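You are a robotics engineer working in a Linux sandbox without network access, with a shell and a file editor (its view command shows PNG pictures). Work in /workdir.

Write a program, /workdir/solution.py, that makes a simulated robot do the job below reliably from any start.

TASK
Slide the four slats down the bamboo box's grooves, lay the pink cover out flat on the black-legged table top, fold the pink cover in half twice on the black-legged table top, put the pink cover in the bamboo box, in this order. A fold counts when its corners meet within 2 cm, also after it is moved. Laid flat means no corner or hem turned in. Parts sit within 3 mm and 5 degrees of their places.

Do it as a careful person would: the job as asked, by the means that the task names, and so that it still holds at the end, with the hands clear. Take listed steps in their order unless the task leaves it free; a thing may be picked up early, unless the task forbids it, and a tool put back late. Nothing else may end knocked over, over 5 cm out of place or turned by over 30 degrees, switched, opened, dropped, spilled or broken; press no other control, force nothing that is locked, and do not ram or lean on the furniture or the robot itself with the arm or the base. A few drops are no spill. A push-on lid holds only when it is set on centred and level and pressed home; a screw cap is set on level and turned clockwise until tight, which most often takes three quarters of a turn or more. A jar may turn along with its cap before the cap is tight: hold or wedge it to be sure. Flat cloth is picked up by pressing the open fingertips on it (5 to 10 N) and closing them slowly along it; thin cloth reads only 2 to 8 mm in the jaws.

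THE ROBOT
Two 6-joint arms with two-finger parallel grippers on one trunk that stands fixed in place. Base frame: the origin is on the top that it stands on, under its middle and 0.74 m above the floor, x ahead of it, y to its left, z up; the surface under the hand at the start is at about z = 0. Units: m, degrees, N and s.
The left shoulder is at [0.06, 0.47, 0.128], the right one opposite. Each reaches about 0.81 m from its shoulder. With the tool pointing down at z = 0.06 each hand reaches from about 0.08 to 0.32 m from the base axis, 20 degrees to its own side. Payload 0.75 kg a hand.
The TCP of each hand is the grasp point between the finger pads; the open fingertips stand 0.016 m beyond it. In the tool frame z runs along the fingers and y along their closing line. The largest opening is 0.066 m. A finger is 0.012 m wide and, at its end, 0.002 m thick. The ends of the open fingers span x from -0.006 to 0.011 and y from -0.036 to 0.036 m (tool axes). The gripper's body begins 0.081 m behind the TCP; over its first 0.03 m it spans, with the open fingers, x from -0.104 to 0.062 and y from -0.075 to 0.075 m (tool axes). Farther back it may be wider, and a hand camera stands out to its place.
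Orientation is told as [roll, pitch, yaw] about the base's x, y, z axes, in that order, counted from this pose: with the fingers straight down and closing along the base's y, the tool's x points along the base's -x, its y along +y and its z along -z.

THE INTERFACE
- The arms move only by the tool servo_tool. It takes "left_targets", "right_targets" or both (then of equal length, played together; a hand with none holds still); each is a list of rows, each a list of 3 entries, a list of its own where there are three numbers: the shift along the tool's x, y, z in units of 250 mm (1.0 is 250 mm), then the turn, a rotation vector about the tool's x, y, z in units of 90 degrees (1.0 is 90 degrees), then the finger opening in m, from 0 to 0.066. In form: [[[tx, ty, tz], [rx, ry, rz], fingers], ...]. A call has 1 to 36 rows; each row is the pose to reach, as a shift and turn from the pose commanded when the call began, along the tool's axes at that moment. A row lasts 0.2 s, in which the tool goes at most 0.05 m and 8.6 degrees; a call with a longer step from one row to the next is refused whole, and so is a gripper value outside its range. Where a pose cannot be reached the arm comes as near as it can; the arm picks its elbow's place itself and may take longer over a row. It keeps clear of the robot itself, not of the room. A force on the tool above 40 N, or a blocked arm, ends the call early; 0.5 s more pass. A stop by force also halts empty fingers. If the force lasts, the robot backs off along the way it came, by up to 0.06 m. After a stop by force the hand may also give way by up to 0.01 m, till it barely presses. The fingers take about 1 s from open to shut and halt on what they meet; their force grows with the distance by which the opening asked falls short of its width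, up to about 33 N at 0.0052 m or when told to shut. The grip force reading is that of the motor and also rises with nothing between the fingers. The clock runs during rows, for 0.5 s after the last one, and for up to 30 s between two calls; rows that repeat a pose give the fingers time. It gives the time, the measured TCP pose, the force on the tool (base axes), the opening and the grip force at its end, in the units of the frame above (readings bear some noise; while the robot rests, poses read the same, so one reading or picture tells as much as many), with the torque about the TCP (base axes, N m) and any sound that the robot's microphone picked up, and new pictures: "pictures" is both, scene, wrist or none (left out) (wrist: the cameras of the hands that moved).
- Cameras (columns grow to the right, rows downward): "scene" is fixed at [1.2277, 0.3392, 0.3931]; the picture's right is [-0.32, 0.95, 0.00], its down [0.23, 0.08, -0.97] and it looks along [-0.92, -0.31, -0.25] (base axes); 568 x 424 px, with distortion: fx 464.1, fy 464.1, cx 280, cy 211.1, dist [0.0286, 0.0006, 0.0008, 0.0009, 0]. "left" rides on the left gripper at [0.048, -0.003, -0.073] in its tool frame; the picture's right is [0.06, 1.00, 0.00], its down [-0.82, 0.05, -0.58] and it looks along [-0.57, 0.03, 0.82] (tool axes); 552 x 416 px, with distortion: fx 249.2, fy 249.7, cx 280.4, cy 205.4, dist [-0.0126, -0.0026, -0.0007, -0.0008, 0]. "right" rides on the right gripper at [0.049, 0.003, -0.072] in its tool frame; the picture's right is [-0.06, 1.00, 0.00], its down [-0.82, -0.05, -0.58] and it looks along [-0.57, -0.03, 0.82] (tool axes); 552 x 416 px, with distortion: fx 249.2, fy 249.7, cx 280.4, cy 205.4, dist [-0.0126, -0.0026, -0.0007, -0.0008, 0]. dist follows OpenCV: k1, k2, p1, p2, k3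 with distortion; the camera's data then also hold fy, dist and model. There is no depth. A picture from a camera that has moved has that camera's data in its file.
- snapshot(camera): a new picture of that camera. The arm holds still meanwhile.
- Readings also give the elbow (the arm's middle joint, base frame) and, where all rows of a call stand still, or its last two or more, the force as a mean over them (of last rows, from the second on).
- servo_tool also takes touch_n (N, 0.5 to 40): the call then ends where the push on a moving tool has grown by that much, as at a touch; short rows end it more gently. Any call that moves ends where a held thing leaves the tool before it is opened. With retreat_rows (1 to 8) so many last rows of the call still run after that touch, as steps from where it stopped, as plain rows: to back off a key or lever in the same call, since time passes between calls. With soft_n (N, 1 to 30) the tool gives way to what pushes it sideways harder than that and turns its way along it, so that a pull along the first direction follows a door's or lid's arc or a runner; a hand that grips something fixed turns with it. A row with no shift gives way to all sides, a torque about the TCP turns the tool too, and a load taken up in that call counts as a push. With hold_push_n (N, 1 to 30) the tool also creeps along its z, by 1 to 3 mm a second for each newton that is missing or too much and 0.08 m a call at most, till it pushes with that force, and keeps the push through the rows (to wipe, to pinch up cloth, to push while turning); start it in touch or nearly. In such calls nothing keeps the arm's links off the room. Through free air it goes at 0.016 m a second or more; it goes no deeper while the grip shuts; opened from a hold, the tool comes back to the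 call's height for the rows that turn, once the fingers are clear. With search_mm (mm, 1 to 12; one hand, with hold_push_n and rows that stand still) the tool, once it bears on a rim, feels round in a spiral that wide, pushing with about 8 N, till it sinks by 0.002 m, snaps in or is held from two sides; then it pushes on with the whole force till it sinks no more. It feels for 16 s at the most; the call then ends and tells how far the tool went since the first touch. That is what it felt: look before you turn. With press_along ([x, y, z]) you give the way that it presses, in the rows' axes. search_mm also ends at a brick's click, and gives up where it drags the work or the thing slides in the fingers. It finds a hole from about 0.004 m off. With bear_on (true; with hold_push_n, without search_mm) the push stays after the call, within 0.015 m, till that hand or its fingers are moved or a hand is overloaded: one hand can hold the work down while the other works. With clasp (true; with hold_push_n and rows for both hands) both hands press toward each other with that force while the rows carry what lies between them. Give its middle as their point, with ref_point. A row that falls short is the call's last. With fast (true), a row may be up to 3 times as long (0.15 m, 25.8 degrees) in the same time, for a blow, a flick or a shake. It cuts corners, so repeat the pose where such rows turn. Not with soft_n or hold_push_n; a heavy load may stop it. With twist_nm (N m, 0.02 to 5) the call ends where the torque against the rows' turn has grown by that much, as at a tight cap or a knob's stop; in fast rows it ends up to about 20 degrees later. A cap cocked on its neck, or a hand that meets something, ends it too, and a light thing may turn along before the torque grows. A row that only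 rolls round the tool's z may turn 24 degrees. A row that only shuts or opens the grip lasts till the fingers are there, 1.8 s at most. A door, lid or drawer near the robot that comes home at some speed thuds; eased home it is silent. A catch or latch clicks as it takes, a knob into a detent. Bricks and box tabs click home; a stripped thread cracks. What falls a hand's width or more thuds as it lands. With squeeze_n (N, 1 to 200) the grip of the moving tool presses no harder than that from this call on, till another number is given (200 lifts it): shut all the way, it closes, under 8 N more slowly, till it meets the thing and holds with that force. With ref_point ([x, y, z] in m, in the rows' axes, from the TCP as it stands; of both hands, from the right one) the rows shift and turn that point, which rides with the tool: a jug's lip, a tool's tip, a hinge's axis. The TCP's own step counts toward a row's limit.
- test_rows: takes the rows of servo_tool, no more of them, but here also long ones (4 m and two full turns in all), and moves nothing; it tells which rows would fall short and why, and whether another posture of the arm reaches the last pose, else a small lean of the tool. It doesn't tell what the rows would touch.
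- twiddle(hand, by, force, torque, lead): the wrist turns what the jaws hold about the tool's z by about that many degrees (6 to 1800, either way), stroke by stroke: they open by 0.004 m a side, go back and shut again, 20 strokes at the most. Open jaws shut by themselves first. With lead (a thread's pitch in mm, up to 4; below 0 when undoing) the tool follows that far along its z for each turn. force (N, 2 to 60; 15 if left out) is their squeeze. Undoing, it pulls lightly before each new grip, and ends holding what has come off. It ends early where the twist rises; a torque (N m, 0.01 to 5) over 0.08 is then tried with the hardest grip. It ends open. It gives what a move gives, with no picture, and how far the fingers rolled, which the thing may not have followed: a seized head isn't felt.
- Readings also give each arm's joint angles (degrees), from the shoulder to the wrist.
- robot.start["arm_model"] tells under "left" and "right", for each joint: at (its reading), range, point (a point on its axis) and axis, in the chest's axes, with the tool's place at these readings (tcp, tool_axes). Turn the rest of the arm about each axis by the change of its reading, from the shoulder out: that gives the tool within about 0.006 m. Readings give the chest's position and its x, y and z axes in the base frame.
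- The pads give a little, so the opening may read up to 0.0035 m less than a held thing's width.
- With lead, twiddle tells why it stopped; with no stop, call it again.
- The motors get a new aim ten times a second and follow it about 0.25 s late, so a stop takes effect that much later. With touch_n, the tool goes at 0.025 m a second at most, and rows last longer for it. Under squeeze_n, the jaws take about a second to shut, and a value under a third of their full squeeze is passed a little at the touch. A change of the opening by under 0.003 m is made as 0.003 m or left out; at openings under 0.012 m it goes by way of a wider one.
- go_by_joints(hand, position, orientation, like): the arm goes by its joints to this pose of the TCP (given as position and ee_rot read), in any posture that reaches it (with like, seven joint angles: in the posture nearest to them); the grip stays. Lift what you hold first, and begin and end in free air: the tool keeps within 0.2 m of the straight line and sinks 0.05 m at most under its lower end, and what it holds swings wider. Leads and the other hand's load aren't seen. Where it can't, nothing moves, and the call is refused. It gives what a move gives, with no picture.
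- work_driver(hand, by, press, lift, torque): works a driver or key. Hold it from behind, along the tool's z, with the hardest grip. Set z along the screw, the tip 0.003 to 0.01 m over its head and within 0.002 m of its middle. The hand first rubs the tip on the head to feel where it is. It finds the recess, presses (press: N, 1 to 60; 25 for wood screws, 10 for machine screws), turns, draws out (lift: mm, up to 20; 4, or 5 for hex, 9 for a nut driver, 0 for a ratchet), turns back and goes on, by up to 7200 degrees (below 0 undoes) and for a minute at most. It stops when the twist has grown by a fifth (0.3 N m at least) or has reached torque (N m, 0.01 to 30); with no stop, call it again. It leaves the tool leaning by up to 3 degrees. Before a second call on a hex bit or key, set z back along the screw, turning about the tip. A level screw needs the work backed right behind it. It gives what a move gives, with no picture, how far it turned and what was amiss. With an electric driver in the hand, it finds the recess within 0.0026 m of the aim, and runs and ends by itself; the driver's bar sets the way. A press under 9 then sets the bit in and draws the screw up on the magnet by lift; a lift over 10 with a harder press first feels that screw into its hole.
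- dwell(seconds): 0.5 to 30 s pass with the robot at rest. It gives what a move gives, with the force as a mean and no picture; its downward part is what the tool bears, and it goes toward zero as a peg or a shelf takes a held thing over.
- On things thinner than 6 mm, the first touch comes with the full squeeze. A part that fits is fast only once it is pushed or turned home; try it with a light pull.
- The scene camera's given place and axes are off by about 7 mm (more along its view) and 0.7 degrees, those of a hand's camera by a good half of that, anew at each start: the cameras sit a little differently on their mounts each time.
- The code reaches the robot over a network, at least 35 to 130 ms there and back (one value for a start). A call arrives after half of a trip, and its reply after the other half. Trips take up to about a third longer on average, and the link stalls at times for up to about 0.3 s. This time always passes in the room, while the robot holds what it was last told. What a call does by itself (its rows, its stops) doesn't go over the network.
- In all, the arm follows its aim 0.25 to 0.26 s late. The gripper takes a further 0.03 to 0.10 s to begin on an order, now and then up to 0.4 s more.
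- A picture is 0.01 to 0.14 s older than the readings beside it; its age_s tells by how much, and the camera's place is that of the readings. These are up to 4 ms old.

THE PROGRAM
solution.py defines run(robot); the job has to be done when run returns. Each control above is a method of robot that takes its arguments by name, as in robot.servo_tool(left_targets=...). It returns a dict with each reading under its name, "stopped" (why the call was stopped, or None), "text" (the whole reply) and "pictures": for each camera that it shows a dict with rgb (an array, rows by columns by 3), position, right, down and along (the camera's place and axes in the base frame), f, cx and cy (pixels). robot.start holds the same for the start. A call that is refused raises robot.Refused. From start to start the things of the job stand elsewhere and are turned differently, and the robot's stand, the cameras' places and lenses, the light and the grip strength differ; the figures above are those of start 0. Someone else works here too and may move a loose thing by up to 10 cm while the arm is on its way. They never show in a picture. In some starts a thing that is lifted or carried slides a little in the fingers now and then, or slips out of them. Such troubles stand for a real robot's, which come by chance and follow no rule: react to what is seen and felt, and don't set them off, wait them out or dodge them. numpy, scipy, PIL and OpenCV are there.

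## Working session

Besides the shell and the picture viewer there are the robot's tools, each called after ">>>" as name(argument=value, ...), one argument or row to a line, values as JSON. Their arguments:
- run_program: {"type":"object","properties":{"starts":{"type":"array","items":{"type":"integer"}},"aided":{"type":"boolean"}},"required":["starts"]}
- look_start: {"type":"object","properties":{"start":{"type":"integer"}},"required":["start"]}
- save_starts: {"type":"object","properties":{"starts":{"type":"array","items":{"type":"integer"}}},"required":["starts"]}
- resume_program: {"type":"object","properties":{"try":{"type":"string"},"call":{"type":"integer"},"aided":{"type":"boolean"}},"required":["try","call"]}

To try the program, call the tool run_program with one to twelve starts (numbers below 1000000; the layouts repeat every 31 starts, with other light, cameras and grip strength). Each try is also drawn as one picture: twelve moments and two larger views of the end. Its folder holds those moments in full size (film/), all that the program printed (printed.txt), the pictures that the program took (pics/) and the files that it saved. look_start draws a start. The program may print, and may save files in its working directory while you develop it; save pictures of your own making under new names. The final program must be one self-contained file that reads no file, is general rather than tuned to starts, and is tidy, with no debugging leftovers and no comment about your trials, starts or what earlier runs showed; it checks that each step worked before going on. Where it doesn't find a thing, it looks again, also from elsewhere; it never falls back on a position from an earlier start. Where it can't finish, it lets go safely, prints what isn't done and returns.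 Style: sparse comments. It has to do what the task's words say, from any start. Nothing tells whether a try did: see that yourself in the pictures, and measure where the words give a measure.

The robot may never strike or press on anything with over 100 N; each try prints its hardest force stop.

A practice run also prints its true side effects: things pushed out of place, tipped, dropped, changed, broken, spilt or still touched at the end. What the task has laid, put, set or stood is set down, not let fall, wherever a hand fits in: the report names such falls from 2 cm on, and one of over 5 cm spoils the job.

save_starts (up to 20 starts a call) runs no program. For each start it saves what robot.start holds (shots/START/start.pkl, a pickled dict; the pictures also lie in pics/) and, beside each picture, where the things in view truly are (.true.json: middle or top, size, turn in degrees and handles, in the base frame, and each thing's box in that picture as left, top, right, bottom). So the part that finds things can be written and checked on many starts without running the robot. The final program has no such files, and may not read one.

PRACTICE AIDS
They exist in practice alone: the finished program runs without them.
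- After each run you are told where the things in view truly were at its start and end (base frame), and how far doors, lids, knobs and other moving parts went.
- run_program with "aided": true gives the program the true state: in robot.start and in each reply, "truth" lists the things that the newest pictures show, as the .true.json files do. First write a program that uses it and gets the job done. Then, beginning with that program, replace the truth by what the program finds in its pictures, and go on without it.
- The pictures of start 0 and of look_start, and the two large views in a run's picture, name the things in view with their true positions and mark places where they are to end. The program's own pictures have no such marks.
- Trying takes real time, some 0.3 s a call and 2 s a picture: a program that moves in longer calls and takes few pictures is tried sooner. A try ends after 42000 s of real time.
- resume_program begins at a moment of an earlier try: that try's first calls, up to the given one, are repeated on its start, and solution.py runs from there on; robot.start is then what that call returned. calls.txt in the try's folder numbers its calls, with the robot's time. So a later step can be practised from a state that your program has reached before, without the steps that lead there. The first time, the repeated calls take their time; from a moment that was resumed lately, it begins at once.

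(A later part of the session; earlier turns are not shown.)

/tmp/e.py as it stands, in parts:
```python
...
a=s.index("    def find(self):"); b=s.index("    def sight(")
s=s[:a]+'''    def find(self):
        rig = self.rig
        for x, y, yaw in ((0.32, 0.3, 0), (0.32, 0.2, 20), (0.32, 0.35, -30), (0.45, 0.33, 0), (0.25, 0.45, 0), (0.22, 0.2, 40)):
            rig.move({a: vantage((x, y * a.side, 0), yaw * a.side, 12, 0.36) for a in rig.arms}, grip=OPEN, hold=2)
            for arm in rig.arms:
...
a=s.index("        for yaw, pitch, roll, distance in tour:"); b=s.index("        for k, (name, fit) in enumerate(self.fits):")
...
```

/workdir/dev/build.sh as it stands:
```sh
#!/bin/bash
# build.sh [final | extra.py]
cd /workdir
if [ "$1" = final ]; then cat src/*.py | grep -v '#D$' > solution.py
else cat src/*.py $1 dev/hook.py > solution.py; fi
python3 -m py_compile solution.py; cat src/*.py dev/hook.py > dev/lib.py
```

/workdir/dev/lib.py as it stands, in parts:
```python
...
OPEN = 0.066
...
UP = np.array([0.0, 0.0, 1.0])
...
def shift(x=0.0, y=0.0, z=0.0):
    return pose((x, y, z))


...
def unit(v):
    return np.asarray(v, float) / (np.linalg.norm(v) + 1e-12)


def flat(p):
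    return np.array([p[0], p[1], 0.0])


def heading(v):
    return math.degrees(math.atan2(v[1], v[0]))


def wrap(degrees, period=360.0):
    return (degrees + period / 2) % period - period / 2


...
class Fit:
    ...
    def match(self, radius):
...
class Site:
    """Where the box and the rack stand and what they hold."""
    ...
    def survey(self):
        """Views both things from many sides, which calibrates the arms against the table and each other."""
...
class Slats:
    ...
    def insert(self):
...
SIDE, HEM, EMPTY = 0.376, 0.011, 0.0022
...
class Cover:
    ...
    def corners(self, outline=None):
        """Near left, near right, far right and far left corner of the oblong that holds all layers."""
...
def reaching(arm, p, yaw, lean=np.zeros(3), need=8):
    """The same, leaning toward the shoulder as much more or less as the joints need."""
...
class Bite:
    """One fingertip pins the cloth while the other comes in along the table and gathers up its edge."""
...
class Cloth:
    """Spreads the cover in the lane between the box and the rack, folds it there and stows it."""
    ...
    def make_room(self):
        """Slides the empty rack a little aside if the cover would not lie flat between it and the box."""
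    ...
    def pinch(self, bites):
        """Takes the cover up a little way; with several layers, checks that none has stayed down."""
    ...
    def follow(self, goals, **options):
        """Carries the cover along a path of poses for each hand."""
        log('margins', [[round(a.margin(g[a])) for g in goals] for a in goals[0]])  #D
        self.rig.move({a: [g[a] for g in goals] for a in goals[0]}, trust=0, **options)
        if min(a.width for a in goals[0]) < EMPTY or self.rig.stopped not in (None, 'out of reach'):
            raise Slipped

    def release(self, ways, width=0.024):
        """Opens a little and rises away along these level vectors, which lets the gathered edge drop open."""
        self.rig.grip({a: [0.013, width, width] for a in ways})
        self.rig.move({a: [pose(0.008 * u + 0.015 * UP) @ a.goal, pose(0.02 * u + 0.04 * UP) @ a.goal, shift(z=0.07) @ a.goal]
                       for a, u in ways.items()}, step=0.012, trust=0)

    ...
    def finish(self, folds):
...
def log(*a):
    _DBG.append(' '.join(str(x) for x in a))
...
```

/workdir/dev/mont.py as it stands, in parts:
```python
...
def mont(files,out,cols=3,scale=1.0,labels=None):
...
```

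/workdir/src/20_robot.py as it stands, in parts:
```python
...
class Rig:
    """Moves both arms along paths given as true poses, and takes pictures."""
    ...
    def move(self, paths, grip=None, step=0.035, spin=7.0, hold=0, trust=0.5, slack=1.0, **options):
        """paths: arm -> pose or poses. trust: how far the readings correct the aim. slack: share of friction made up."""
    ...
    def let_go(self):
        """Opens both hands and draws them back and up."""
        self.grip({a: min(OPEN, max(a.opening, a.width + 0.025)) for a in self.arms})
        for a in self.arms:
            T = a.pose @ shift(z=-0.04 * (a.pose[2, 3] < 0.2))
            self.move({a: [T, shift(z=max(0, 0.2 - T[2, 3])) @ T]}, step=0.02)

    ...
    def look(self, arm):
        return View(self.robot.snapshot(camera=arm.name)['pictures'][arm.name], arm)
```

```bash
cd /workdir; python3 dev/fs.py 055 | cut -c1-190; python3 dev/bi.py 055 | grep -v -E "^(first|len|x) "
```

```text
055_12 0 LL | 1: L5,5 R0,11 ~3,6 5,6 ~9.4 ~8.1 | 2: -5,0 -10,7 0,6 [12] ~2,5 9,-1 ~12.7 | e: -16,-1 -20,8 -11,5 [22] ~47.5
055_12 0 fLL | 1: L9,8 R2,16 ~8,10 7,14 ~14.8 ~14.3 | 2: -8,9 -10,10 -1,6 [14] ~-1,4 13,-8 ~13.1 | e: -13,13 -13,13 0,3 [18] ~16.0
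055_12 STOP STOP 1 ffLL | 1: L9,4 R1,11 ~11,3 5,8 ~9.9 ~8.5 | 2: -4,9 -4,1 0,-3 [13] ~-8,6 7,-13 ~8.4 | e: -8,9 -4,0 -1,-6 [17] ~9.6 
055_13 0 L | 1: L0,8 R-4,10 ~-2,7 -3,6 ~0.8 ~10.9 | 2: -6,-1 -18,2 -8,2 [18] ~-4,7 -1,3 ~11.8 | e: -8,-2 -22,3 -15,3 [22] ~16.5
055_13 SLIP SLIP STOP SLIP 1 fffffffLLL | 1: L13,2 R-3,15 ~15,2 2,10 ~16.7 ~16.1 | 2: -2,14 -7,4 4,4 [14] ~1,5 3,-12 ~12.1 | e: -11,4 -18,-5 -13,-7 [19] ~7.2 
055_14 0 L | 1: L1,8 R-2,9 ~-1,7 0,4 ~1.4 ~9.1 | 2: -7,1 -13,-1 -4,-3 [13] ~-4,9 5,1 ~11.9 | e: -9,-2 -9,-2 3,-4 [12] ~11.8
055_14 SLIP SLIP SLIP 1 fLfffLL | 1: L0,1 R-5,11 ~9,4 -1,9 ~2.3 ~14.0 | 2: -2,0 -10,-1 0,1 [10] ~2,7 4,0 ~12.4 | e: -6,4 -7,3 6,2 [13] ~15.6 
055_15 0 L | 1: L3,10 R-7,19 ~1,10 -1,10 ~3.1 ~20.0
055_15 SLIP SLIP 0 fLfLLfLLL | 1: L13,5 R-2,16 ~15,4 2,12 ~14.8 ~13.7 | 2: -4,12 -8,8 8,13 [17] ~1,5 12,-2 ~17.8 | e: -7,7 -10,6 4,9 [14] ~15.5
055_15 SLIP STOP SLIP SLIP 1 ffffffLLLLL | 1: L4,7 R-5,12 ~9,4 0,8 ~10.0 ~12.8 | 2: -5,4 -17,5 -7,4 [18] ~1,6 4,-1 ~17.6
055_15 STOP SLIP 1 fLffLLL | 1: L5,11 R-3,8 ~0,11 -1,5 ~2.4 ~10.1 | 2: -10,3 -14,6 -2,7 [15] ~1,9 10,4 ~15.4 | e: -11,2 -10,6 4,4 [15] ~16.8 
055_16 0 LL | 1: L3,4 R-8,10 ~-1,5 1,5 ~2.1 ~11.9 | 2: -3,0 -17,6 0,10 [18] ~0,6 5,5 ~19.2
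055_16 0 LL | 1: L5,1 R-4,14 ~2,4 -4,10 ~6.2 ~15.7 | 2: -2,2 -11,-3 -4,5 [11] ~-1,7 1,0 ~11.3 | e: -7,1 -12,-4 0,-3 [13] ~11.4
055_16 1 fLfLL | 1: L12,7 R-6,13 ~13,6 3,5 ~16.0 ~15.1 | 2: -5,12 -13,3 1,1 [14] ~1,9 2,-6 ~16.3 | e: -7,15 -8,8 8,5 [18] ~17.0 
055_17 0 L | 1: L1,4 R-9,18 ~0,3 0,8 ~1.4 ~21.4
055_17 0 ffffLLLL | 1: L-3,2 R-4,10 ~1,5 -3,8 ~2.1 ~10.7 | 2: -2,-3 -5,-1 8,5 [14] ~3,7 7,9 ~16.0 | e: -6,0 -6,5 8,12 [18] ~44.5
055_17 0 fLL | 1: L16,6 R-8,8 ~16,6 -6,12 ~19.6 ~11.5
055_17 0 fLL | 1: L2,0 R0,10 ~6,3 1,9 ~3.0 ~9.3 | 2: 0,1 -3,-2 11,2 [15] ~-2,6 11,-1 ~16.0 | e: -2,0 -1,1 13,0 [15] ~40.8
055_17 0 fLL | 1: L-3,4 R-8,11 ~3,5 -1,8 ~1.2 ~15.1 | 2: -6,-2 -12,2 1,5 [13] ~-1,6 3,4 ~16.4 | e: -5,-2 -8,14 5,11 [16] ~18.7
055_17 1 ffLL | 1: L12,4 R-10,17 ~10,8 -5,12 ~15.3 ~19.2
055_17 1 fL | 1: L1,3 R-6,15 ~2,5 0,11 ~4.9 ~17.8 | 2: -2,1 -5,-2 13,7 [20] ~2,7 14,6 ~22.5
055_17 SLIP SLIP 1 LfLffLLLL | 1: L-4,4 R-9,13 ~-2,4 -4,8 ~2.4 ~17.1 | 2: -3,-4 -13,5 9,10 [23] ~0,8 3,13 ~22.7
055_17 1 LLfLLL | 1: L0,2 R-8,16 ~3,4 0,10 ~2.9 ~18.9 | 2: -2,1 -7,6 8,13 [17] ~-1,5 12,12 ~17.9 | e: -10,-2 -12,4 5,10 [19] ~21.3
055_17 1 fL | 1: L4,13 R-1,6 ~3,12 -7,7 ~15.1 ~6.4 
055_18 SLIP SLIP 0 LfLfLffffLLL | 1: L8,1 R-3,17 ~9,2 2,11 ~6.9 ~16.0 | 2: 0,8 -4,5 5,7 [9] ~1,8 7,1 ~11.7 | e: -7,1 -6,2 0,2 [7] ~9.3
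055_18 1 ffL | 1: L3,3 R-3,10 ~4,1 0,7 ~2.4 ~11.2 | 2: -3,2 -3,-5 10,-3 [14] ~-4,8 8,-4 ~12.1 | e: -9,-9 -11,-10 3,-11 [15] ~13.2 
055_19 0 L | 1: L-1,4 R-4,8 ~0,0 -5,6 ~2.0 ~9.7 | 2: -3,-3 -17,5 -3,5 [18] ~2,6 1,4 ~17.4
055_19 STOP 0 fLL | 1: L2,-2 R-2,11 ~4,3 -1,8 ~3.3 ~9.8 | 2: 1,1 -15,1 -1,-1 [16] ~-1,5 5,-6 ~14.3 | e: -1,-1 -12,2 3,-2 [16] ~17.0
055_19 SLIP 1 ffLLLL | 1: L9,3 R-3,11 ~8,4 1,8 ~11.0 ~12.8 | 2: -2,8 -9,-4 2,-3 [14] ~-3,6 8,-10 ~13.8 | e: -2,17 -9,18 3,13 [20] ~17.7
055_19 1 ffLfLLL | 1: L3,1 R-5,8 ~2,3 3,7 ~4.7 ~5.5 | 2: -1,2 -12,-1 2,-3 [14] ~2,10 7,-2 ~16.6 | e: -2,-4 -10,-2 4,-6 [15] ~15.3 
055_20 0 L | 1: L2,9 R-4,8 ~1,6 -4,6 ~1.1 ~11.1 | 2: -6,2 -15,0 -5,0 [15] ~-2,7 3,2 ~11.9 | e: -8,1 -11,0 0,-1 [11] ~12.8
055_20 1 fLL | 1: L7,2 R-3,12 ~12,1 6,8 ~11.0 ~10.3 | 2: -2,8 -10,7 0,5 [12] ~-2,4 2,-5 ~12.0 | e: -1,3 -5,9 1,4 [10] ~5.1 
055_21 0 L | 1: L1,9 R-7,11 ~0,7 -7,10 ~1.6 ~14.6 | 2: -7,-1 -14,-1 -1,-3 [14] ~-2,6 4,1 ~14.4 | e: -7,-3 -8,-2 7,-4 [15] ~14.9
055_21 SLIP SLIP 1 ffLLL | 1: L-1,3 R-3,11 ~5,8 1,11 ~4.3 ~11.4 | 2: -4,0 -14,-4 -3,-9 [15] ~-10,8 4,-2 ~11.9 | e: -6,-1 -9,-5 3,-11 [13] ~13.4 
1 0 18 med [ 2.2  4.5 -3.7 11. ] sd [5.1 3.3 3.1 3.7]
1 1 16 med [ 3.9  3.  -4.  11.5] sd [5.  3.7 2.8 2.9]
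end 0 13 med [ -7.    0.  -10.    2.    3.    2.   15.1] sd [3.8 4.3 5.4 5.5 6.8 5.3 4. ]
end 1 11 med [-7.   3.  -9.   3.   3.   2.  15.1] sd [3.5 7.5 3.6 7.5 5.1 8.3 2.9]
est1 34 med [ 2.9  4.5 -0.2  7.9] sd [5.7 2.8 3.5 2.4]
est2 29 med [-0.6  6.4  4.6 -0.2] sd [2.9 1.5 4.1 6.2]
fold2 0 15 med [ -4.    1.  -12.    2.   -1.    5.   14.3] sd [2.8 4.4 4.7 3.9 5.4 4.5 2.5]
fold2 1 14 med [ -2.5   2.5 -10.    2.    1.5   2.5  14.1] sd [2.4 5.3 4.1 4.1 5.5 5.8 3.3]
t 29 med [ -3.   2. -11.  -3.] sd [2.8 4.9 2.4 2.9]
fetch Counter({'': 58, 'S': 2})
uy -1 0 {}
uy 0 0.2 {'L': 1, '': 1}
uy 0.2 0.4 {'L': 3}
uy 0.4 0.6 {'L': 5, '': 3, 'S': 2}
uy 0.6 0.8 {'FS': 1, 'S': 4, 'L': 12, '': 3}
uy 0.8 1.01 {'L': 66, 'F': 1, '': 24, 'S': 8, 'FS': 2, 'FL': 1}
```

```bash
cd /workdir; cat > dev/st.py <<'E'
import glob,re,ast,numpy as np,sys
np.set_printoptions(precision=0,suppress=True,linewidth=200)
A=[]
for d in sorted(x for p in sys.argv[1].split(',') for x in glob.glob(f'runs/{p}*')):
    T={}
    for l in open(d+'/dbg.txt'):
        if l.startswith('PINCH'): pin=ast.literal_eval(l[6:])[0]
        if l.startswith('INBOX'): print('   ',l.strip()[6:],end='\n')
        m=re.match(r'TRUE (\S+) (\[\[.*\]\])',l)
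        if not m: continue
        k=re.sub(r'flat\d+','flat',m[1]); T[k]=np.array(ast.literal_eval(m[2]),float)
        if k=='flat': c=T[k]; mm=c.mean(0); o=np.argsort([(np.degrees(np.arctan2(*(q-mm)[1::-1]))-90)%360 for q in c])[[0,3,2,1]]
        if k=='end':
            f,h,e=(T[x][o] for x in('fold2','shang','end')); ch=((e-e[0])-(f-f[0]))[1:,:2]
            f=lambda a:' '.join(','.join('%d'%v for v in r) for r in a)
            print(d[5:].replace('start',''),'change',f(ch),'| hang',f((h-h[0])[1:]),'| z',f([e[:,2]]),'w',pin[1],pin[4],end='')
E
python3 dev/st.py 055
```

```text
055_12 change -11,-1 -10,1 -11,-1 | hang -4,3,13 -12,8,28 -1,6,28 | z 12,19,25,33 w 0.0086 [1.7, -3.9, -1.4]    [103.8, 114.9] 1.011
055_12 change -5,4 -3,3 1,-3 | hang -12,8,9 -10,9,18 3,2,33 | z 12,17,23,37 w 0.0084 [2.4, -4.8, -1.3]    [102.7, 114.7] 1.025
055_12 change -4,0 0,-1 -1,-3 | hang -7,4,2 -1,-2,16 10,-9,44 | z 12,15,21,31 w 0.0086 [1.9, -2.2, -1.8]    [97.2, 106.1] 1.023
055_13 change -2,-1 -4,1 -7,1 | hang -5,3,14 -11,9,18 -5,9,39 | z 14,21,20,31 w 0.0083 [-1.6, -1.7, -2.6]    [100.3, 103.4] 0.973
055_13 change -9,-10 -11,-9 -17,-11 | hang -12,6,9 -5,2,15 5,-6,32 | z 13,13,20,33 w 0.0082 [-0.4, -2.8, -1.8]    [96.2, 113.1] 0.956
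055_14 change -2,-3 4,-1 7,-1 | hang -5,4,10 -5,3,16 1,-5,39 | z 12,17,23,30 w 0.0093 [1.4, -3.5, -1.8]    [97.1, 96.7] 0.997
055_14 change -4,4 3,4 6,1 | hang -1,0,7 -2,-1,35 3,1,35 | z 12,16,27,35 w 0.0096 [-1.1, -1.9, -1.4]    [104.6, 108.0] 1.006
055_15 change -3,-5 -2,-2 -4,-4 | hang -7,7,8 -11,8,11 3,3,19 | z 12,16,21,38 w 0.0082 [-2.1, -3.1, -3.2]    [107.9, 106.5] 1.01
055_15 change -1,-1 4,0 6,-3 | hang -7,5,12 -11,6,30 -3,4,31 | z 12,20,25,32 w 0.0088 [-0.4, -2.4, -3.4]    [99.7, 112.1] 0.998
055_16 change -5,-1 -1,-1 4,-8 | hang -5,2,15 -6,1,31 0,3,36 | z 12,20,26,36 w 0.0086 [-1.7, -2.8, -2.3]    [100.2, 117.6] 1.003
055_16 change -2,3 5,5 7,4 | hang -8,9,13 -9,5,35 3,1,32 | z 12,20,29,35 w 0.0088 [-2.5, -3.7, -2.4]    [102.6, 107.8] 1.017
055_17 change -4,3 -1,6 0,7 | hang 0,0,6 -2,-1,20 6,1,31 | z 12,16,24,37 w 0.0104 [-2.8, -3.6, -2.7]    [99.3, 111.9] 1.017
055_17 change -2,-1 2,3 2,-2 | hang -2,1,4 -1,-4,27 8,-3,30 | z 12,18,24,32 w 0.0091 [-2.5, -4.9, -2.8]    [99.8, 108.7] 1.013
055_17 change 1,0 4,12 4,6 | hang -2,1,7 -7,5,19 4,2,31 | z 12,17,24,33 w 0.0097 [-0.9, -3.7, -2.4]    [101.5, 106.3] 1.009
055_17 change -8,-3 -5,-2 -3,-3 | hang -1,1,7 -5,-1,34 2,5,25 | z 12,15,26,38 w 0.0099 [-1.6, -4.7, -2.5]    [102.5, 104.1] 1.008
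055_18 change -7,-7 -2,-3 -5,-5 | hang -5,3,7 -4,2,14 4,1,28 | z 12,17,25,38 w 0.0095 [-1.1, -2.9, -2.7]    [105.1, 118.5] 1.042
055_18 change -6,-11 -8,-5 -7,-8 | hang -2,1,11 1,-3,15 10,-4,34 | z 12,17,23,38 w 0.0091 [-3.1, -2.1, -1.8]    [103.7, 113.3] 1.031
055_19 change -2,-2 3,1 4,-1 | hang -2,1,5 -12,7,32 1,2,41 | z 12,18,25,36 w 0.009 [-6.2, -1.5, -2.0]    [101.0, 111.7] 1.018
055_19 change 0,9 0,22 1,16 | hang -6,7,14 -4,2,19 3,-1,34 | z 12,18,23,30 w 0.0096 [-6.5, 0.7, -1.3]    [116.2, 109.2] 1.043
055_19 change -1,-6 2,-1 2,-3 | hang -3,2,17 -7,4,21 1,5,35 | z 12,17,23,31 w 0.0099 [-5.5, -0.8, -2.0]    [102.3, 106.1] 1.007
055_20 change -2,-1 4,0 5,-1 | hang -6,5,9 -9,6,13 -5,10,36 | z 12,17,22,33 w 0.0092 [-1.3, -0.6, -2.6]    [102.7, 102.2] 0.999
055_20 change 1,-5 5,2 1,-1 | hang -3,2,11 -7,3,28 7,-1,29 | z 12,18,26,33 w 0.0086 [-4.6, -2.2, -2.6]    [97.8, 107.8] 1.019
055_21 change 0,-2 6,-1 8,-1 | hang -5,3,10 -7,6,13 0,5,37 | z 12,18,24,36 w 0.009 [-1.8, -2.0, -2.9]    [101.0, 105.5] 0.984
055_21 change -2,-1 5,-1 6,-2 | hang -4,2,6 -6,5,10 4,-1,42 | z 12,17,22,33 w 0.0092 [-3.3, -0.7, -2.6]    [104.7, 109.1] 1.039
```

```bash
cd /workdir; python3 - <<'E'
import sys,glob,re; sys.path.insert(0,'dev'); from mont import mont
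fs=[];names=[]
for s in (12,13,17,18,19,20):
    al=sorted(glob.glob(f'runs/055_start{s}/d_*'),key=lambda f:int(f.split('/d_')[1].split('_')[0]))
    for i,f in enumerate(al):
        if f.endswith('top_end.png'):
            g=[x for x in al[i:i+3] if x.endswith('gap.png')]
            fs+=g[:1]; names+=[str(s)]*len(g[:1])
mont(fs,'/tmp/a.png',6,1.0,names)
E
```

```text
(no output)
```

View /tmp/a.png

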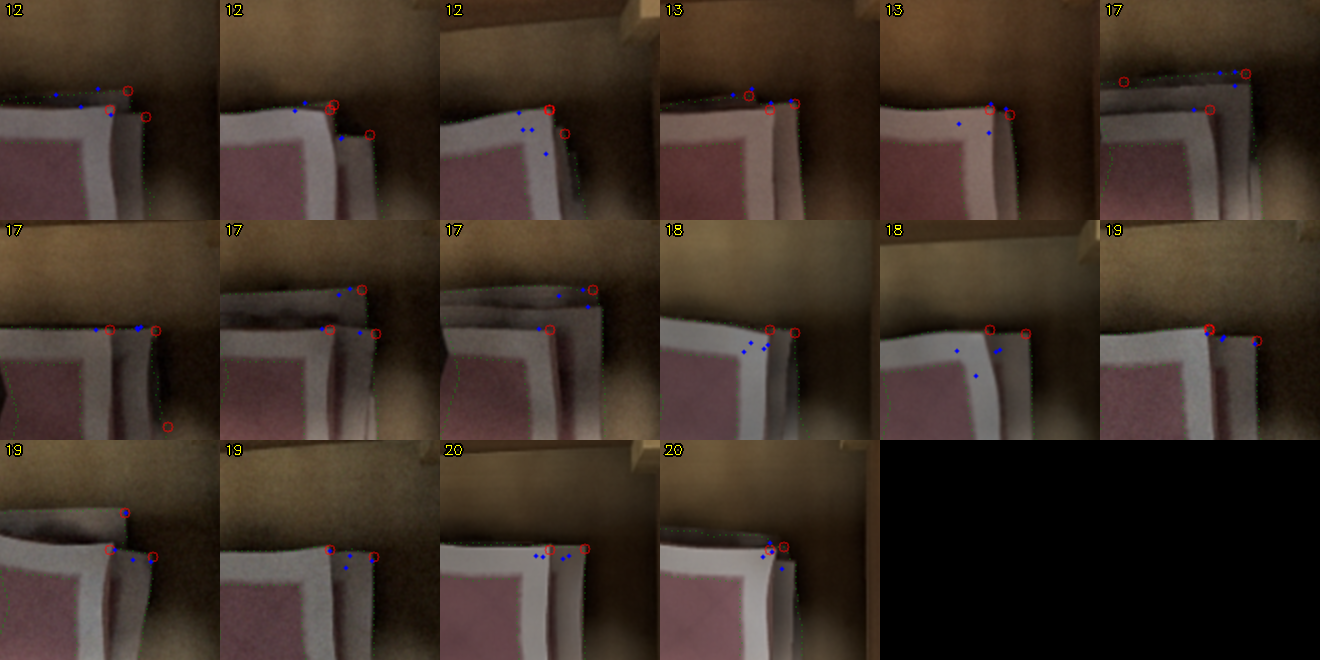

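```bash
cd /workdir; cat > dev/mc.py <<'E'
import glob,re,ast,numpy as np,sys,itertools
np.set_printoptions(precision=1,suppress=True,linewidth=200)
F={};S=[]
for p in sys.argv[1].split(','):
  for d in sorted(glob.glob(f'runs/{p}*')):
    T={}; var=''
    for l in open(d+'/dbg.txt'):
        if l.startswith('VARIANT') and p=='054': var=l.split()[1]
        m=re.match(r'TRUE (\S+) (\[\[.*\]\])',l)
        if not m: continue
        k=re.sub(r'flat\d+','flat',m[1]); T[k]=np.array(ast.literal_eval(m[2]),float)
        if k=='flat': c=T[k]; mm=c.mean(0); o=np.argsort([(np.degrees(np.arctan2(*(q-mm)[1::-1]))-90)%360 for q in c])[[0,3,2,1]]
        if k=='fold2': f=T[k][o]; f=(f-f[0])[:,:2]; F.setdefault(p+var,[]).append(f) if np.abs(f).max()<40 else 0
        if k=='end':
            e=T[k][o]; e=(e-e[0])[:,:2]
            if np.abs(e-f).max()<40: S.append(e-f)
S=np.array(S); M=np.mean(F['055'],0); D=np.vstack([np.array(F[k])-np.mean(F[k],0) for k in F if k[:3] in('054','055')])
print(len(D),len(S),M.ravel(),D.std(0).ravel(),'\nstow',S.mean(0).ravel(),S.std(0).ravel())
rng=np.random.default_rng(0); N=40000
d=D[rng.integers(len(D),size=N)]+rng.normal(0,1,(N,4,2)); s=S[rng.integers(len(S),size=N)]+rng.normal(0,1,(N,4,2))
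def sp(P,vis=None):
    X=np.linalg.norm(P[:,:,None]-P[:,None],axis=3)
    return (X if vis is None else X*vis[:,:,None]*vis[:,None]).max((1,2))
def seen(P):
    vis=np.ones((N,4))
    for i in range(3):
        for j in range(i+1,4): vis[:,i]*=~((P[:,j]<=P[:,i]+1.5).all(1))
    return sp(P,vis)+rng.normal(0.5,1.5,N)
n2=rng.normal(0,2.2,(N,4,2))
for short,aside,y in ((0,0,0),(2,0,0),(4,0,0),(6,0,0),(4,0,-2),(4,0,2),(3,-2,0),(5,2,0)):
    f=M+d+np.array([[0,0],[-aside,0],[short,y],[short-aside,y]]); e=f+s; bad=sp(e)>20; a,b=seen(f),seen(e); h=np.linalg.norm((f+n2)[:,0]-(f+n2)[:,2],axis=1)
    print((short,aside,y),'bad %.1f'%(bad.mean()*100),*['| %d/%d/%d acc %2.0f fail %.1f'%(l1,hl,l2,100*ok.mean(),100*bad[ok].mean()) for l1,hl,l2 in ((17,99,17),(20,99,17),(20,14,17),(20,14,18)) for ok in [(a<l1)&(b<l2)&(h<hl)]])
E
python3 dev/mc.py 051,054,055
```

```text
61 54 [  0.    0.   -3.6   3.  -10.7   2.    1.5   3.1] [0.  0.  2.8 4.7 4.3 3.5 4.8 4.9] 
stow [ 0.   0.  -2.7 -1.3  0.5  0.8  1.6 -0.9] [0.  0.  3.5 4.2 4.5 4.9 5.7 6.1]
(0, 0, 0) bad 26.3 | 17/99/17 acc 52 fail 8.6 | 20/99/17 acc 57 fail 9.2 | 20/14/17 acc 39 fail 6.7 | 20/14/18 acc 43 fail 6.6
(2, 0, 0) bad 26.4 | 17/99/17 acc 50 fail 6.3 | 20/99/17 acc 53 fail 6.7 | 20/14/17 acc 42 fail 5.2 | 20/14/18 acc 47 fail 5.3
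(4, 0, 0) bad 30.0 | 17/99/17 acc 43 fail 4.3 | 20/99/17 acc 47 fail 4.6 | 20/14/17 acc 40 fail 3.8 | 20/14/18 acc 47 fail 4.0
(6, 0, 0) bad 36.8 | 17/99/17 acc 35 fail 3.1 | 20/99/17 acc 38 fail 3.5 | 20/14/17 acc 35 fail 3.2 | 20/14/18 acc 42 fail 3.4
(4, 0, -2) bad 30.8 | 17/99/17 acc 44 fail 5.6 | 20/99/17 acc 47 fail 5.9 | 20/14/17 acc 41 fail 5.1 | 20/14/18 acc 47 fail 5.4
(4, 0, 2) bad 30.9 | 17/99/17 acc 41 fail 3.7 | 20/99/17 acc 44 fail 4.1 | 20/14/17 acc 37 fail 3.2 | 20/14/18 acc 44 fail 3.3
(3, -2, 0) bad 32.6 | 17/99/17 acc 36 fail 5.1 | 20/99/17 acc 42 fail 5.6 | 20/14/17 acc 35 fail 4.8 | 20/14/18 acc 42 fail 4.9
(5, 2, 0) bad 31.8 | 17/99/17 acc 44 fail 4.7 | 20/99/17 acc 46 fail 4.9 | 20/14/17 acc 41 fail 4.4 | 20/14/18 acc 47 fail 4.4
```

```bash
cd /workdir; cat dev/resume.py dev/cg.py; grep -E "^MARK fold2" runs/055_start1[2389]/dbg.txt
```

```text
"""resume.py RUN MARK exp.py : builds solution.py that restores the mark and calls go(rig, site, extra) of exp.py"""
import sys,pickle,base64,subprocess
run,m,exp=sys.argv[1:4]
st=pickle.load(open(f'/workdir/runs/{run}/marks.pkl','rb'))[m]
open('/tmp/extra.py','w').write(open(exp).read()+f'''
import pickle as _p, base64 as _b
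_ST = _p.loads(_b.b64decode({base64.b64encode(pickle.dumps(st))!r}))
_BASE = {st['call']}
def run(robot):
    rig, site = restore(robot, _ST)
    go(rig, site, _ST['extra'])
''')
subprocess.run(['/workdir/dev/build.sh','/tmp/extra.py']); print('try',run,'call',st['call'])
import sys,glob,numpy as np,cv2,itertools
sys.path.insert(0,'dev'); import lib; from lib import *
fs=sorted(f for p in sys.argv[1].split(',') for f in glob.glob(f'runs/{p}*/k_*close*.pkl'))
ims=[];out=[]
for f in fs:
    d=unkeep(f); v=d['views'][0]; t=d['truth']; o=d.get('out',unit([-1,-1,0])); z=d.get('z',0.026)
    if len(sys.argv)>2 and d['tag']!=sys.argv[2]: continue
    c=v.T[:3,3]; t=t[np.linalg.norm((t-c)[:,:2],axis=1)<0.07]
    if len(t)<2: continue
    lib.truth_now=lambda:t
    g=corner_gap(v,o,z)*1e3; sp=lambda t:np.linalg.norm((t[:,None]-t)[...,:2],axis=2).max()*1e3
    a,b=[carry(turn(yaw=s),o) for s in(45,-45)]
    vis=[p for p in t if p[2]==t[:,2].max() or not any((q-p)@a>-0.002 and (q-p)@b>-0.002 and q[2]>p[2] for q in t)]
    out.append((round(g),round(sp(np.array(vis))),round(sp(t))))
    if abs(out[-1][0]-out[-1][2])>3: im=lib._GAPIM.copy(); cv2.putText(im,str(out[-1]),(2,14),0,0.5,(255,255,255)); ims.append(im)
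print(sorted(out)); e=np.array(out); print('est-vis',(e[:,0]-e[:,1]).mean(),(e[:,0]-e[:,1]).std())
ims=ims[:24]; ims+=[ims[0]*0]*(-len(ims)%8)
cv2.imwrite('/tmp/a.png',np.vstack([np.hstack(ims[i:i+8]) for i in range(0,len(ims),8)]))
runs/055_start12/dbg.txt:MARK fold2 341
runs/055_start12/dbg.txt:MARK fold2 470
runs/055_start12/dbg.txt:MARK fold2 621
runs/055_start13/dbg.txt:MARK fold2 292
runs/055_start13/dbg.txt:MARK fold2 526
runs/055_start18/dbg.txt:MARK fold2 513
runs/055_start18/dbg.txt:MARK fold2 633
runs/055_start19/dbg.txt:MARK fold2 284
runs/055_start19/dbg.txt:MARK fold2 411
runs/055_start19/dbg.txt:MARK fold2 618
runs/055_start19/dbg.txt:MARK fold2 843
```

```bash
cd /workdir; cat > exp/tstow.py <<'E'
class _Done(Exception): pass
def tstow(self, cover, v):
    rig, arm, c = self.rig, self.taker, cover.corners()
    out = unit(unit(c[0] - c[1]) + unit(c[2] - c[1]))
    rig.move({self.giver: self.giver.rest})
    Bite.KINDS[4] = (0.052, 0.046, 10, 20, 0) if v == 'C' else (OPEN, 0.058, 10, 20, 0)
    bite = Bite(arm, c[1], out, 135, 4)
    if not self.pinch([bite]): return False
    pin = flat(bite.pin)
    if v == 'D':
        self.follow([{arm: reaching(arm, pin + 0.019 * UP, bite.yaw, -8 * out)}], step=0.012, hold=1)
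        self.release({arm: -0.3 * out}, 0.03); return True
    self.follow([{arm: reaching(arm, pin + s * out + z * UP, bite.yaw)} for s, z in ((0.06, 0.15), (0.11, 0.23), (0.11, 0.3))], step=0.018)
    way = unit([1, 1, 0]); yaw, end = bite.yaw + wrap(heading(way) - heading(out)), np.array([0.17, -0.135, 0]) + bite.depth * way
    low = {'E': 0.042, 'B': 0.02}.get(v, 0.028)
    path = [{arm: reaching(arm, end + s * way + z * UP, yaw, -lean * way)} for s, z, lean in
            ((0.17, 0.295, 0), (0.205, 0.235, 0), (0.15, 0.19, 0), (0.08, 0.125, 5), (0.025, 0.06, 8), (0, low, 8))]
    self.follow(path[:1], step=0.025, hold=4)
    self.follow(path[1:2], step=0.02, hold=3)
    self.follow(path[2:], step=0.012, hold=1)
    if v == 'B':
        ws = np.linspace(0.012, 0.06, 9); sg = np.sign(arm.goal[:3, 1] @ way)
        rig.move({arm: [arm.goal @ shift(y=-sg * (w - 0.009) / 2) for w in np.r_[0.009, ws[:-1]]]}, grip=ws.tolist(), trust=0)
        rig.move({arm: shift(z=0.07) @ arm.goal}, step=0.012, trust=0)
    else: self.release({arm: -0.3 * way}, 0.03)
    return True
def run(robot):
    rig = Rig(robot); site = Site(rig); site.survey()
    cloth = Cloth(rig, site); cloth.make_room(); cloth.limit = 0.04
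    k0 = int(abs(robot.start['left_position'][0]) * 1e4)
    cloth.stow = lambda c: True; cloth.is_stowed = lambda: True
    cloth.finish(0)
    for k in range(10):
        cover = cloth.look(0.018, 'again'); v = 'ABCDE'[(k0 + k) % 5]
        if not 0.9 < cover.area * 4 / SIDE ** 2 < 1.3: break
        try: log('TSTOW', v, tstow(cloth, cover, v))
        except Slipped: log('TSTOW', v, 'slip'); cloth.let_go()
    cloth.look(0.018, 'again')
E
cat > dev/ts.py <<'E'
import glob,re,ast,numpy as np,sys
np.set_printoptions(precision=1,suppress=True,linewidth=200)
A={}
for d in sorted(x for p in sys.argv[1].split(',') for x in glob.glob(f'runs/{p}*')):
    prev=v=None
    for l in open(d+'/dbg.txt'):
        if l.startswith('TSTOW'): v=l.split()[1]+('' if l.split()[2]=='True' else l.split()[2])
        m=re.match(r'TRUE (\S+) (\[\[.*\]\])',l)
        if not m: continue
        c=np.array(ast.literal_eval(m[2]),float)
        if m[1].startswith('flat'): mm=c.mean(0); o=np.argsort([(np.degrees(np.arctan2(*(q-mm)[1::-1]))-90)%360 for q in c])[[0,3,2,1]]
        if m[1]=='again':
            c=c[o]; c=(c-c[0])[1:,:2]
            if prev is not None and np.abs(prev).max()<30: A.setdefault(v,[]).append((c-prev).ravel())
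            prev=c
for k,a in sorted(A.items()):
    a=np.array(a); med=np.median(a,0); print(k,len(a),'med',med,'sd',np.sqrt(np.minimum((a-med)**2,20**2).mean(0)),'max',np.sort(np.abs(a).max(1)).astype(int).tolist())
E
dev/build.sh exp/tstow.py
```

```text
(no output)
```

>>> run_program(
  starts=[22,23,24,25,26,27,28,29],
  aided=true,
)

```text
start 22: the program ran to its end; ended at 568 s after 274 calls; force stops 0; side effects: none; picture: runs/056_start22/film.png
truly, at the start (base frame, m): side slat middle [0.307, 0.339, 0.034], turned 8.0 degrees; side slat middle [0.314, 0.29, 0.034], turned 8.0 degrees; side slat middle [0.321, 0.24, 0.034], turned 8.0 degrees; side slat middle [0.329, 0.191, 0.034], turned 8.0 degrees; pink cover middle [0.355, -0.059, 0.021], its own corners [[0.281, 0.054, 0.04], [0.318, -0.106, 0.003], [0.369, -0.193, 0.003], [0.449, 0.079, 0.01]], 32% lying open; bamboo box top [0.305, -0.4, 0.009], turned 0.0 degrees; bamboo box middle [0.305, -0.4, 0.031], turned -90.0 degrees; slat insert middle [0.318, 0.265, 0.012], turned -82.0 degrees; yellow t-shirt middle [0.594, -0.5, 0.035], its own corners (two of the hem, then the upper outer ends) [[0.513, -0.495, 0.002], [0.589, -0.477, 0.001], [0.61, -0.598, 0.001], [0.533, -0.427, 0.003]], the middle of its top edge [0.686, -0.552, 0.002], 17% lying open
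truly, at the end (base frame, m): side slat middle [0.313, 0.367, 0.034], turned 7.0 degrees; side slat middle [0.319, 0.317, 0.034], turned 7.0 degrees; side slat middle [0.324, 0.268, 0.034], turned 7.0 degrees; side slat middle [0.33, 0.218, 0.034], turned 7.0 degrees; pink cover middle [0.283, -0.035, 0.012], its own corners [[0.237, -0.121, 0.003], [0.196, -0.122, 0.021], [0.18, -0.122, 0.012], [0.176, -0.11, 0.004]], 26% lying open; black-legged table top top [0.29, -0.05, 0.0], turned -90.0 degrees; bamboo box top [0.305, -0.4, 0.009], turned 0.0 degrees; bamboo box middle [0.305, -0.4, 0.031], turned -90.0 degrees; slat insert middle [0.321, 0.293, 0.012], turned -83.0 degrees

start 23: the program ran to its end; ended at 594 s after 287 calls; force stops 0; side effects: none; picture: runs/056_start23/film.png
truly, at the start (base frame, m): side slat middle [0.312, 0.347, 0.034], turned 9.0 degrees; side slat middle [0.32, 0.297, 0.034], turned 9.0 degrees; side slat middle [0.328, 0.248, 0.034], turned 9.0 degrees; side slat middle [0.337, 0.199, 0.034], turned 9.0 degrees; pink cover middle [0.355, -0.059, 0.021], its own corners [[0.281, 0.054, 0.04], [0.318, -0.106, 0.003], [0.369, -0.193, 0.003], [0.449, 0.079, 0.01]], 32% lying open; black-legged table top top [0.29, -0.05, 0.0], turned -90.0 degrees; bamboo box top [0.305, -0.4, 0.009], turned 0.0 degrees; bamboo box middle [0.305, -0.4, 0.031], turned -90.0 degrees; yellow t-shirt middle [0.594, -0.5, 0.035], its own corners (two of the hem, then the upper outer ends) [[0.513, -0.495, 0.002], [0.589, -0.477, 0.001], [0.61, -0.598, 0.001], [0.533, -0.427, 0.003]], the middle of its top edge [0.686, -0.552, 0.002], 17% lying open; slat insert middle [0.324, 0.273, 0.012], turned -81.0 degrees
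truly, at the end (base frame, m): side slat middle [0.33, 0.368, 0.034], turned 3.0 degrees; side slat middle [0.333, 0.318, 0.034], turned 3.0 degrees; side slat middle [0.335, 0.268, 0.034], turned 3.0 degrees; side slat middle [0.338, 0.218, 0.034], turned 3.0 degrees; pink cover middle [0.306, -0.016, 0.02], its own corners [[0.372, -0.046, 0.019], [0.323, 0.075, 0.005], [0.352, -0.114, 0.003], [0.277, -0.138, 0.024]], 24% lying open; black-legged table top top [0.29, -0.05, 0.0], turned -90.0 degrees; bamboo box top [0.305, -0.4, 0.009], turned 0.0 degrees; bamboo box middle [0.305, -0.4, 0.031], turned -90.0 degrees; slat insert middle [0.334, 0.293, 0.012], turned -87.0 degrees

start 24: the program ran to its end; ended at 544 s after 274 calls; force stops 0; side effects: none; picture: runs/056_start24/film.png
truly, at the start (base frame, m): side slat middle [0.321, 0.336, 0.034], turned 6.0 degrees; side slat middle [0.325, 0.286, 0.034], turned 6.0 degrees; side slat middle [0.33, 0.237, 0.034], turned 6.0 degrees; side slat middle [0.335, 0.187, 0.034], turned 6.0 degrees; pink cover middle [0.355, -0.059, 0.021], its own corners [[0.281, 0.054, 0.04], [0.318, -0.106, 0.003], [0.369, -0.193, 0.003], [0.449, 0.079, 0.01]], 32% lying open; bamboo box top [0.305, -0.4, 0.009], turned 0.0 degrees; slat insert middle [0.328, 0.262, 0.012], turned -84.0 degrees; bamboo box middle [0.305, -0.4, 0.031], turned -90.0 degrees; yellow t-shirt middle [0.594, -0.5, 0.035], its own corners (two of the hem, then the upper outer ends) [[0.513, -0.495, 0.002], [0.589, -0.477, 0.001], [0.61, -0.598, 0.001], [0.533, -0.427, 0.003]], the middle of its top edge [0.686, -0.552, 0.002], 17% lying open
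truly, at the end (base frame, m): side slat middle [0.347, 0.361, 0.034], turned -3.0 degrees; side slat middle [0.344, 0.311, 0.034], turned -3.0 degrees; side slat middle [0.341, 0.261, 0.034], turned -3.0 degrees; side slat middle [0.339, 0.211, 0.034], turned -3.0 degrees; pink cover middle [0.271, -0.026, 0.011], its own corners [[0.234, -0.125, 0.006], [0.196, -0.126, 0.02], [0.18, -0.123, 0.007], [0.184, -0.119, 0.003]], 27% lying open; black-legged table top top [0.29, -0.05, 0.0], turned -90.0 degrees; bamboo box top [0.305, -0.4, 0.009], turned 0.0 degrees; bamboo box middle [0.305, -0.4, 0.031], turned -90.0 degrees; slat insert middle [0.343, 0.286, 0.012], turned -93.0 degrees

start 25: the program ran to its end; ended at 586 s after 276 calls; force stops 0; side effects: none; picture: runs/056_start25/film.png
truly, at the start (base frame, m): side slat middle [0.335, 0.343, 0.034], turned 15.0 degrees; side slat middle [0.348, 0.295, 0.034], turned 15.0 degrees; side slat middle [0.361, 0.246, 0.034], turned 15.0 degrees; side slat middle [0.374, 0.198, 0.034], turned 15.0 degrees; pink cover middle [0.355, -0.059, 0.021], its own corners [[0.281, 0.054, 0.04], [0.318, -0.106, 0.003], [0.369, -0.193, 0.003], [0.449, 0.079, 0.01]], 32% lying open; bamboo box top [0.305, -0.4, 0.009], turned 0.0 degrees; slat insert middle [0.355, 0.27, 0.012], turned -75.0 degrees; bamboo box middle [0.305, -0.4, 0.031], turned -90.0 degrees; yellow t-shirt middle [0.594, -0.5, 0.035], its own corners (two of the hem, then the upper outer ends) [[0.513, -0.495, 0.002], [0.589, -0.477, 0.001], [0.61, -0.598, 0.001], [0.533, -0.427, 0.003]], the middle of its top edge [0.686, -0.552, 0.002], 17% lying open
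truly, at the end (base frame, m): side slat middle [0.344, 0.377, 0.034], turned 12.0 degrees; side slat middle [0.354, 0.328, 0.034], turned 12.0 degrees; side slat middle [0.364, 0.279, 0.034], turned 12.0 degrees; side slat middle [0.374, 0.23, 0.034], turned 12.0 degrees; pink cover middle [0.29, -0.018, 0.014], its own corners [[0.261, -0.105, 0.003], [0.203, -0.135, 0.012], [0.186, -0.131, 0.003], [0.24, -0.103, 0.003]], 30% lying open; black-legged table top top [0.29, -0.05, 0.0], turned -90.0 degrees; bamboo box top [0.305, -0.4, 0.009], turned 0.0 degrees; bamboo box middle [0.305, -0.4, 0.031], turned -90.0 degrees; slat insert middle [0.359, 0.304, 0.012], turned -78.0 degrees

start 26: the program ran to its end; ended at 580 s after 302 calls; force stops 0; side effects: none; picture: runs/056_start26/film.png
truly, at the start (base frame, m): side slat middle [0.308, 0.355, 0.034], turned 11.0 degrees; side slat middle [0.317, 0.306, 0.034], turned 11.0 degrees; side slat middle [0.327, 0.257, 0.034], turned 11.0 degrees; side slat middle [0.337, 0.208, 0.034], turned 11.0 degrees; pink cover middle [0.355, -0.059, 0.021], its own corners [[0.281, 0.054, 0.04], [0.318, -0.106, 0.003], [0.369, -0.193, 0.003], [0.449, 0.079, 0.01]], 32% lying open; black-legged table top top [0.29, -0.05, 0.0], turned -90.0 degrees; bamboo box top [0.305, -0.4, 0.009], turned 0.0 degrees; bamboo box middle [0.305, -0.4, 0.031], turned -90.0 degrees; yellow t-shirt middle [0.594, -0.5, 0.035], its own corners (two of the hem, then the upper outer ends) [[0.513, -0.495, 0.002], [0.589, -0.477, 0.001], [0.61, -0.598, 0.001], [0.533, -0.427, 0.003]], the middle of its top edge [0.686, -0.552, 0.002], 17% lying open; slat insert middle [0.322, 0.282, 0.012], turned -79.0 degrees
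truly, at the end (base frame, m): side slat middle [0.313, 0.371, 0.034], turned 9.0 degrees; side slat middle [0.321, 0.322, 0.034], turned 9.0 degrees; side slat middle [0.329, 0.272, 0.034], turned 9.0 degrees; side slat middle [0.337, 0.223, 0.034], turned 9.0 degrees; pink cover middle [0.276, -0.024, 0.015], its own corners [[0.186, -0.127, 0.003], [0.181, -0.117, 0.009], [0.193, -0.121, 0.019], [0.236, -0.1, 0.003]], 27% lying open; black-legged table top top [0.29, -0.05, 0.0], turned -90.0 degrees; bamboo box top [0.305, -0.4, 0.009], turned 0.0 degrees; bamboo box middle [0.305, -0.4, 0.031], turned -90.0 degrees; slat insert middle [0.325, 0.297, 0.012], turned -81.0 degrees

start 27: the program ran to its end; ended at 556 s after 279 calls; force stops 0; side effects: none; picture: runs/056_start27/film.png
truly, at the start (base frame, m): side slat middle [0.3, 0.353, 0.034], turned -7.0 degrees; side slat middle [0.294, 0.304, 0.034], turned -7.0 degrees; side slat middle [0.288, 0.254, 0.034], turned -7.0 degrees; side slat middle [0.282, 0.205, 0.034], turned -7.0 degrees; pink cover middle [0.355, -0.059, 0.021], its own corners [[0.281, 0.054, 0.04], [0.318, -0.106, 0.003], [0.369, -0.193, 0.003], [0.449, 0.079, 0.01]], 32% lying open; black-legged table top top [0.29, -0.05, 0.0], turned -90.0 degrees; bamboo box top [0.305, -0.4, 0.009], turned 0.0 degrees; slat insert middle [0.291, 0.279, 0.012], turned -97.0 degrees; bamboo box middle [0.305, -0.4, 0.031], turned -90.0 degrees; yellow t-shirt middle [0.594, -0.5, 0.035], its own corners (two of the hem, then the upper outer ends) [[0.513, -0.495, 0.002], [0.589, -0.477, 0.001], [0.61, -0.598, 0.001], [0.533, -0.427, 0.003]], the middle of its top edge [0.686, -0.552, 0.002], 17% lying open
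truly, at the end (base frame, m): side slat middle [0.299, 0.363, 0.034], turned -6.0 degrees; side slat middle [0.294, 0.313, 0.034], turned -6.0 degrees; side slat middle [0.289, 0.263, 0.034], turned -6.0 degrees; side slat middle [0.283, 0.214, 0.034], turned -6.0 degrees; pink cover middle [0.281, -0.026, 0.012], its own corners [[0.25, -0.118, 0.003], [0.194, -0.127, 0.017], [0.174, -0.119, 0.003], [0.176, -0.101, 0.003]], 28% lying open; black-legged table top top [0.29, -0.05, 0.0], turned -90.0 degrees; bamboo box top [0.305, -0.4, 0.009], turned 0.0 degrees; bamboo box middle [0.305, -0.4, 0.031], turned -90.0 degrees; slat insert middle [0.291, 0.288, 0.012], turned -96.0 degrees

start 28: the program ran to its end; ended at 558 s after 277 calls; force stops 0; side effects: none; picture: runs/056_start28/film.png
truly, at the start (base frame, m): side slat middle [0.323, 0.357, 0.034], turned 1.0 degrees; side slat middle [0.324, 0.307, 0.034], turned 1.0 degrees; side slat middle [0.325, 0.257, 0.034], turned 1.0 degrees; side slat middle [0.326, 0.207, 0.034], turned 1.0 degrees; pink cover middle [0.355, -0.059, 0.021], its own corners [[0.281, 0.054, 0.04], [0.318, -0.106, 0.003], [0.369, -0.193, 0.003], [0.449, 0.079, 0.01]], 32% lying open; bamboo box top [0.305, -0.4, 0.009], turned 0.0 degrees; bamboo box middle [0.305, -0.4, 0.031], turned -90.0 degrees; yellow t-shirt middle [0.594, -0.5, 0.035], its own corners (two of the hem, then the upper outer ends) [[0.513, -0.495, 0.002], [0.589, -0.477, 0.001], [0.61, -0.598, 0.001], [0.533, -0.427, 0.003]], the middle of its top edge [0.686, -0.552, 0.002], 17% lying open; slat insert middle [0.324, 0.282, 0.012], turned -89.0 degrees
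truly, at the end (base frame, m): side slat middle [0.323, 0.357, 0.034], turned 1.0 degrees; side slat middle [0.324, 0.307, 0.034], turned 1.0 degrees; side slat middle [0.325, 0.257, 0.034], turned 1.0 degrees; side slat middle [0.326, 0.207, 0.034], turned 1.0 degrees; pink cover middle [0.286, -0.03, 0.013], its own corners [[0.251, -0.124, 0.005], [0.188, -0.119, 0.024], [0.181, -0.115, 0.003], [0.199, -0.119, 0.009]], 27% lying open; black-legged table top top [0.29, -0.05, 0.0], turned -90.0 degrees; bamboo box top [0.305, -0.4, 0.009], turned 0.0 degrees; slat insert middle [0.324, 0.282, 0.012], turned -89.0 degrees; bamboo box middle [0.305, -0.4, 0.031], turned -90.0 degrees

start 29: the program ran to its end; ended at 590 s after 291 calls; force stops 0; side effects: none; picture: runs/056_start29/film.png
truly, at the start (base frame, m): side slat middle [0.357, 0.356, 0.034], turned 3.0 degrees; side slat middle [0.36, 0.306, 0.034], turned 3.0 degrees; side slat middle [0.363, 0.256, 0.034], turned 3.0 degrees; side slat middle [0.365, 0.206, 0.034], turned 3.0 degrees; pink cover middle [0.355, -0.059, 0.021], its own corners [[0.281, 0.054, 0.04], [0.318, -0.106, 0.003], [0.369, -0.193, 0.003], [0.449, 0.079, 0.01]], 32% lying open; bamboo box top [0.305, -0.4, 0.009], turned 0.0 degrees; slat insert middle [0.361, 0.281, 0.012], turned -87.0 degrees; bamboo box middle [0.305, -0.4, 0.031], turned -90.0 degrees; yellow t-shirt middle [0.594, -0.5, 0.035], its own corners (two of the hem, then the upper outer ends) [[0.513, -0.495, 0.002], [0.589, -0.477, 0.001], [0.61, -0.598, 0.001], [0.533, -0.427, 0.003]], the middle of its top edge [0.686, -0.552, 0.002], 17% lying open
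truly, at the end (base frame, m): side slat middle [0.357, 0.356, 0.034], turned 3.0 degrees; side slat middle [0.36, 0.306, 0.034], turned 3.0 degrees; side slat middle [0.363, 0.256, 0.034], turned 3.0 degrees; side slat middle [0.365, 0.206, 0.034], turned 3.0 degrees; pink cover middle [0.293, -0.032, 0.015], its own corners [[0.189, -0.122, 0.003], [0.186, -0.121, 0.008], [0.187, -0.12, 0.014], [0.242, -0.089, 0.003]], 27% lying open; black-legged table top top [0.29, -0.05, 0.0], turned -90.0 degrees; bamboo box top [0.305, -0.4, 0.009], turned 0.0 degrees; bamboo box middle [0.305, -0.4, 0.031], turned -90.0 degrees; slat insert middle [0.361, 0.281, 0.012], turned -87.0 degrees
```

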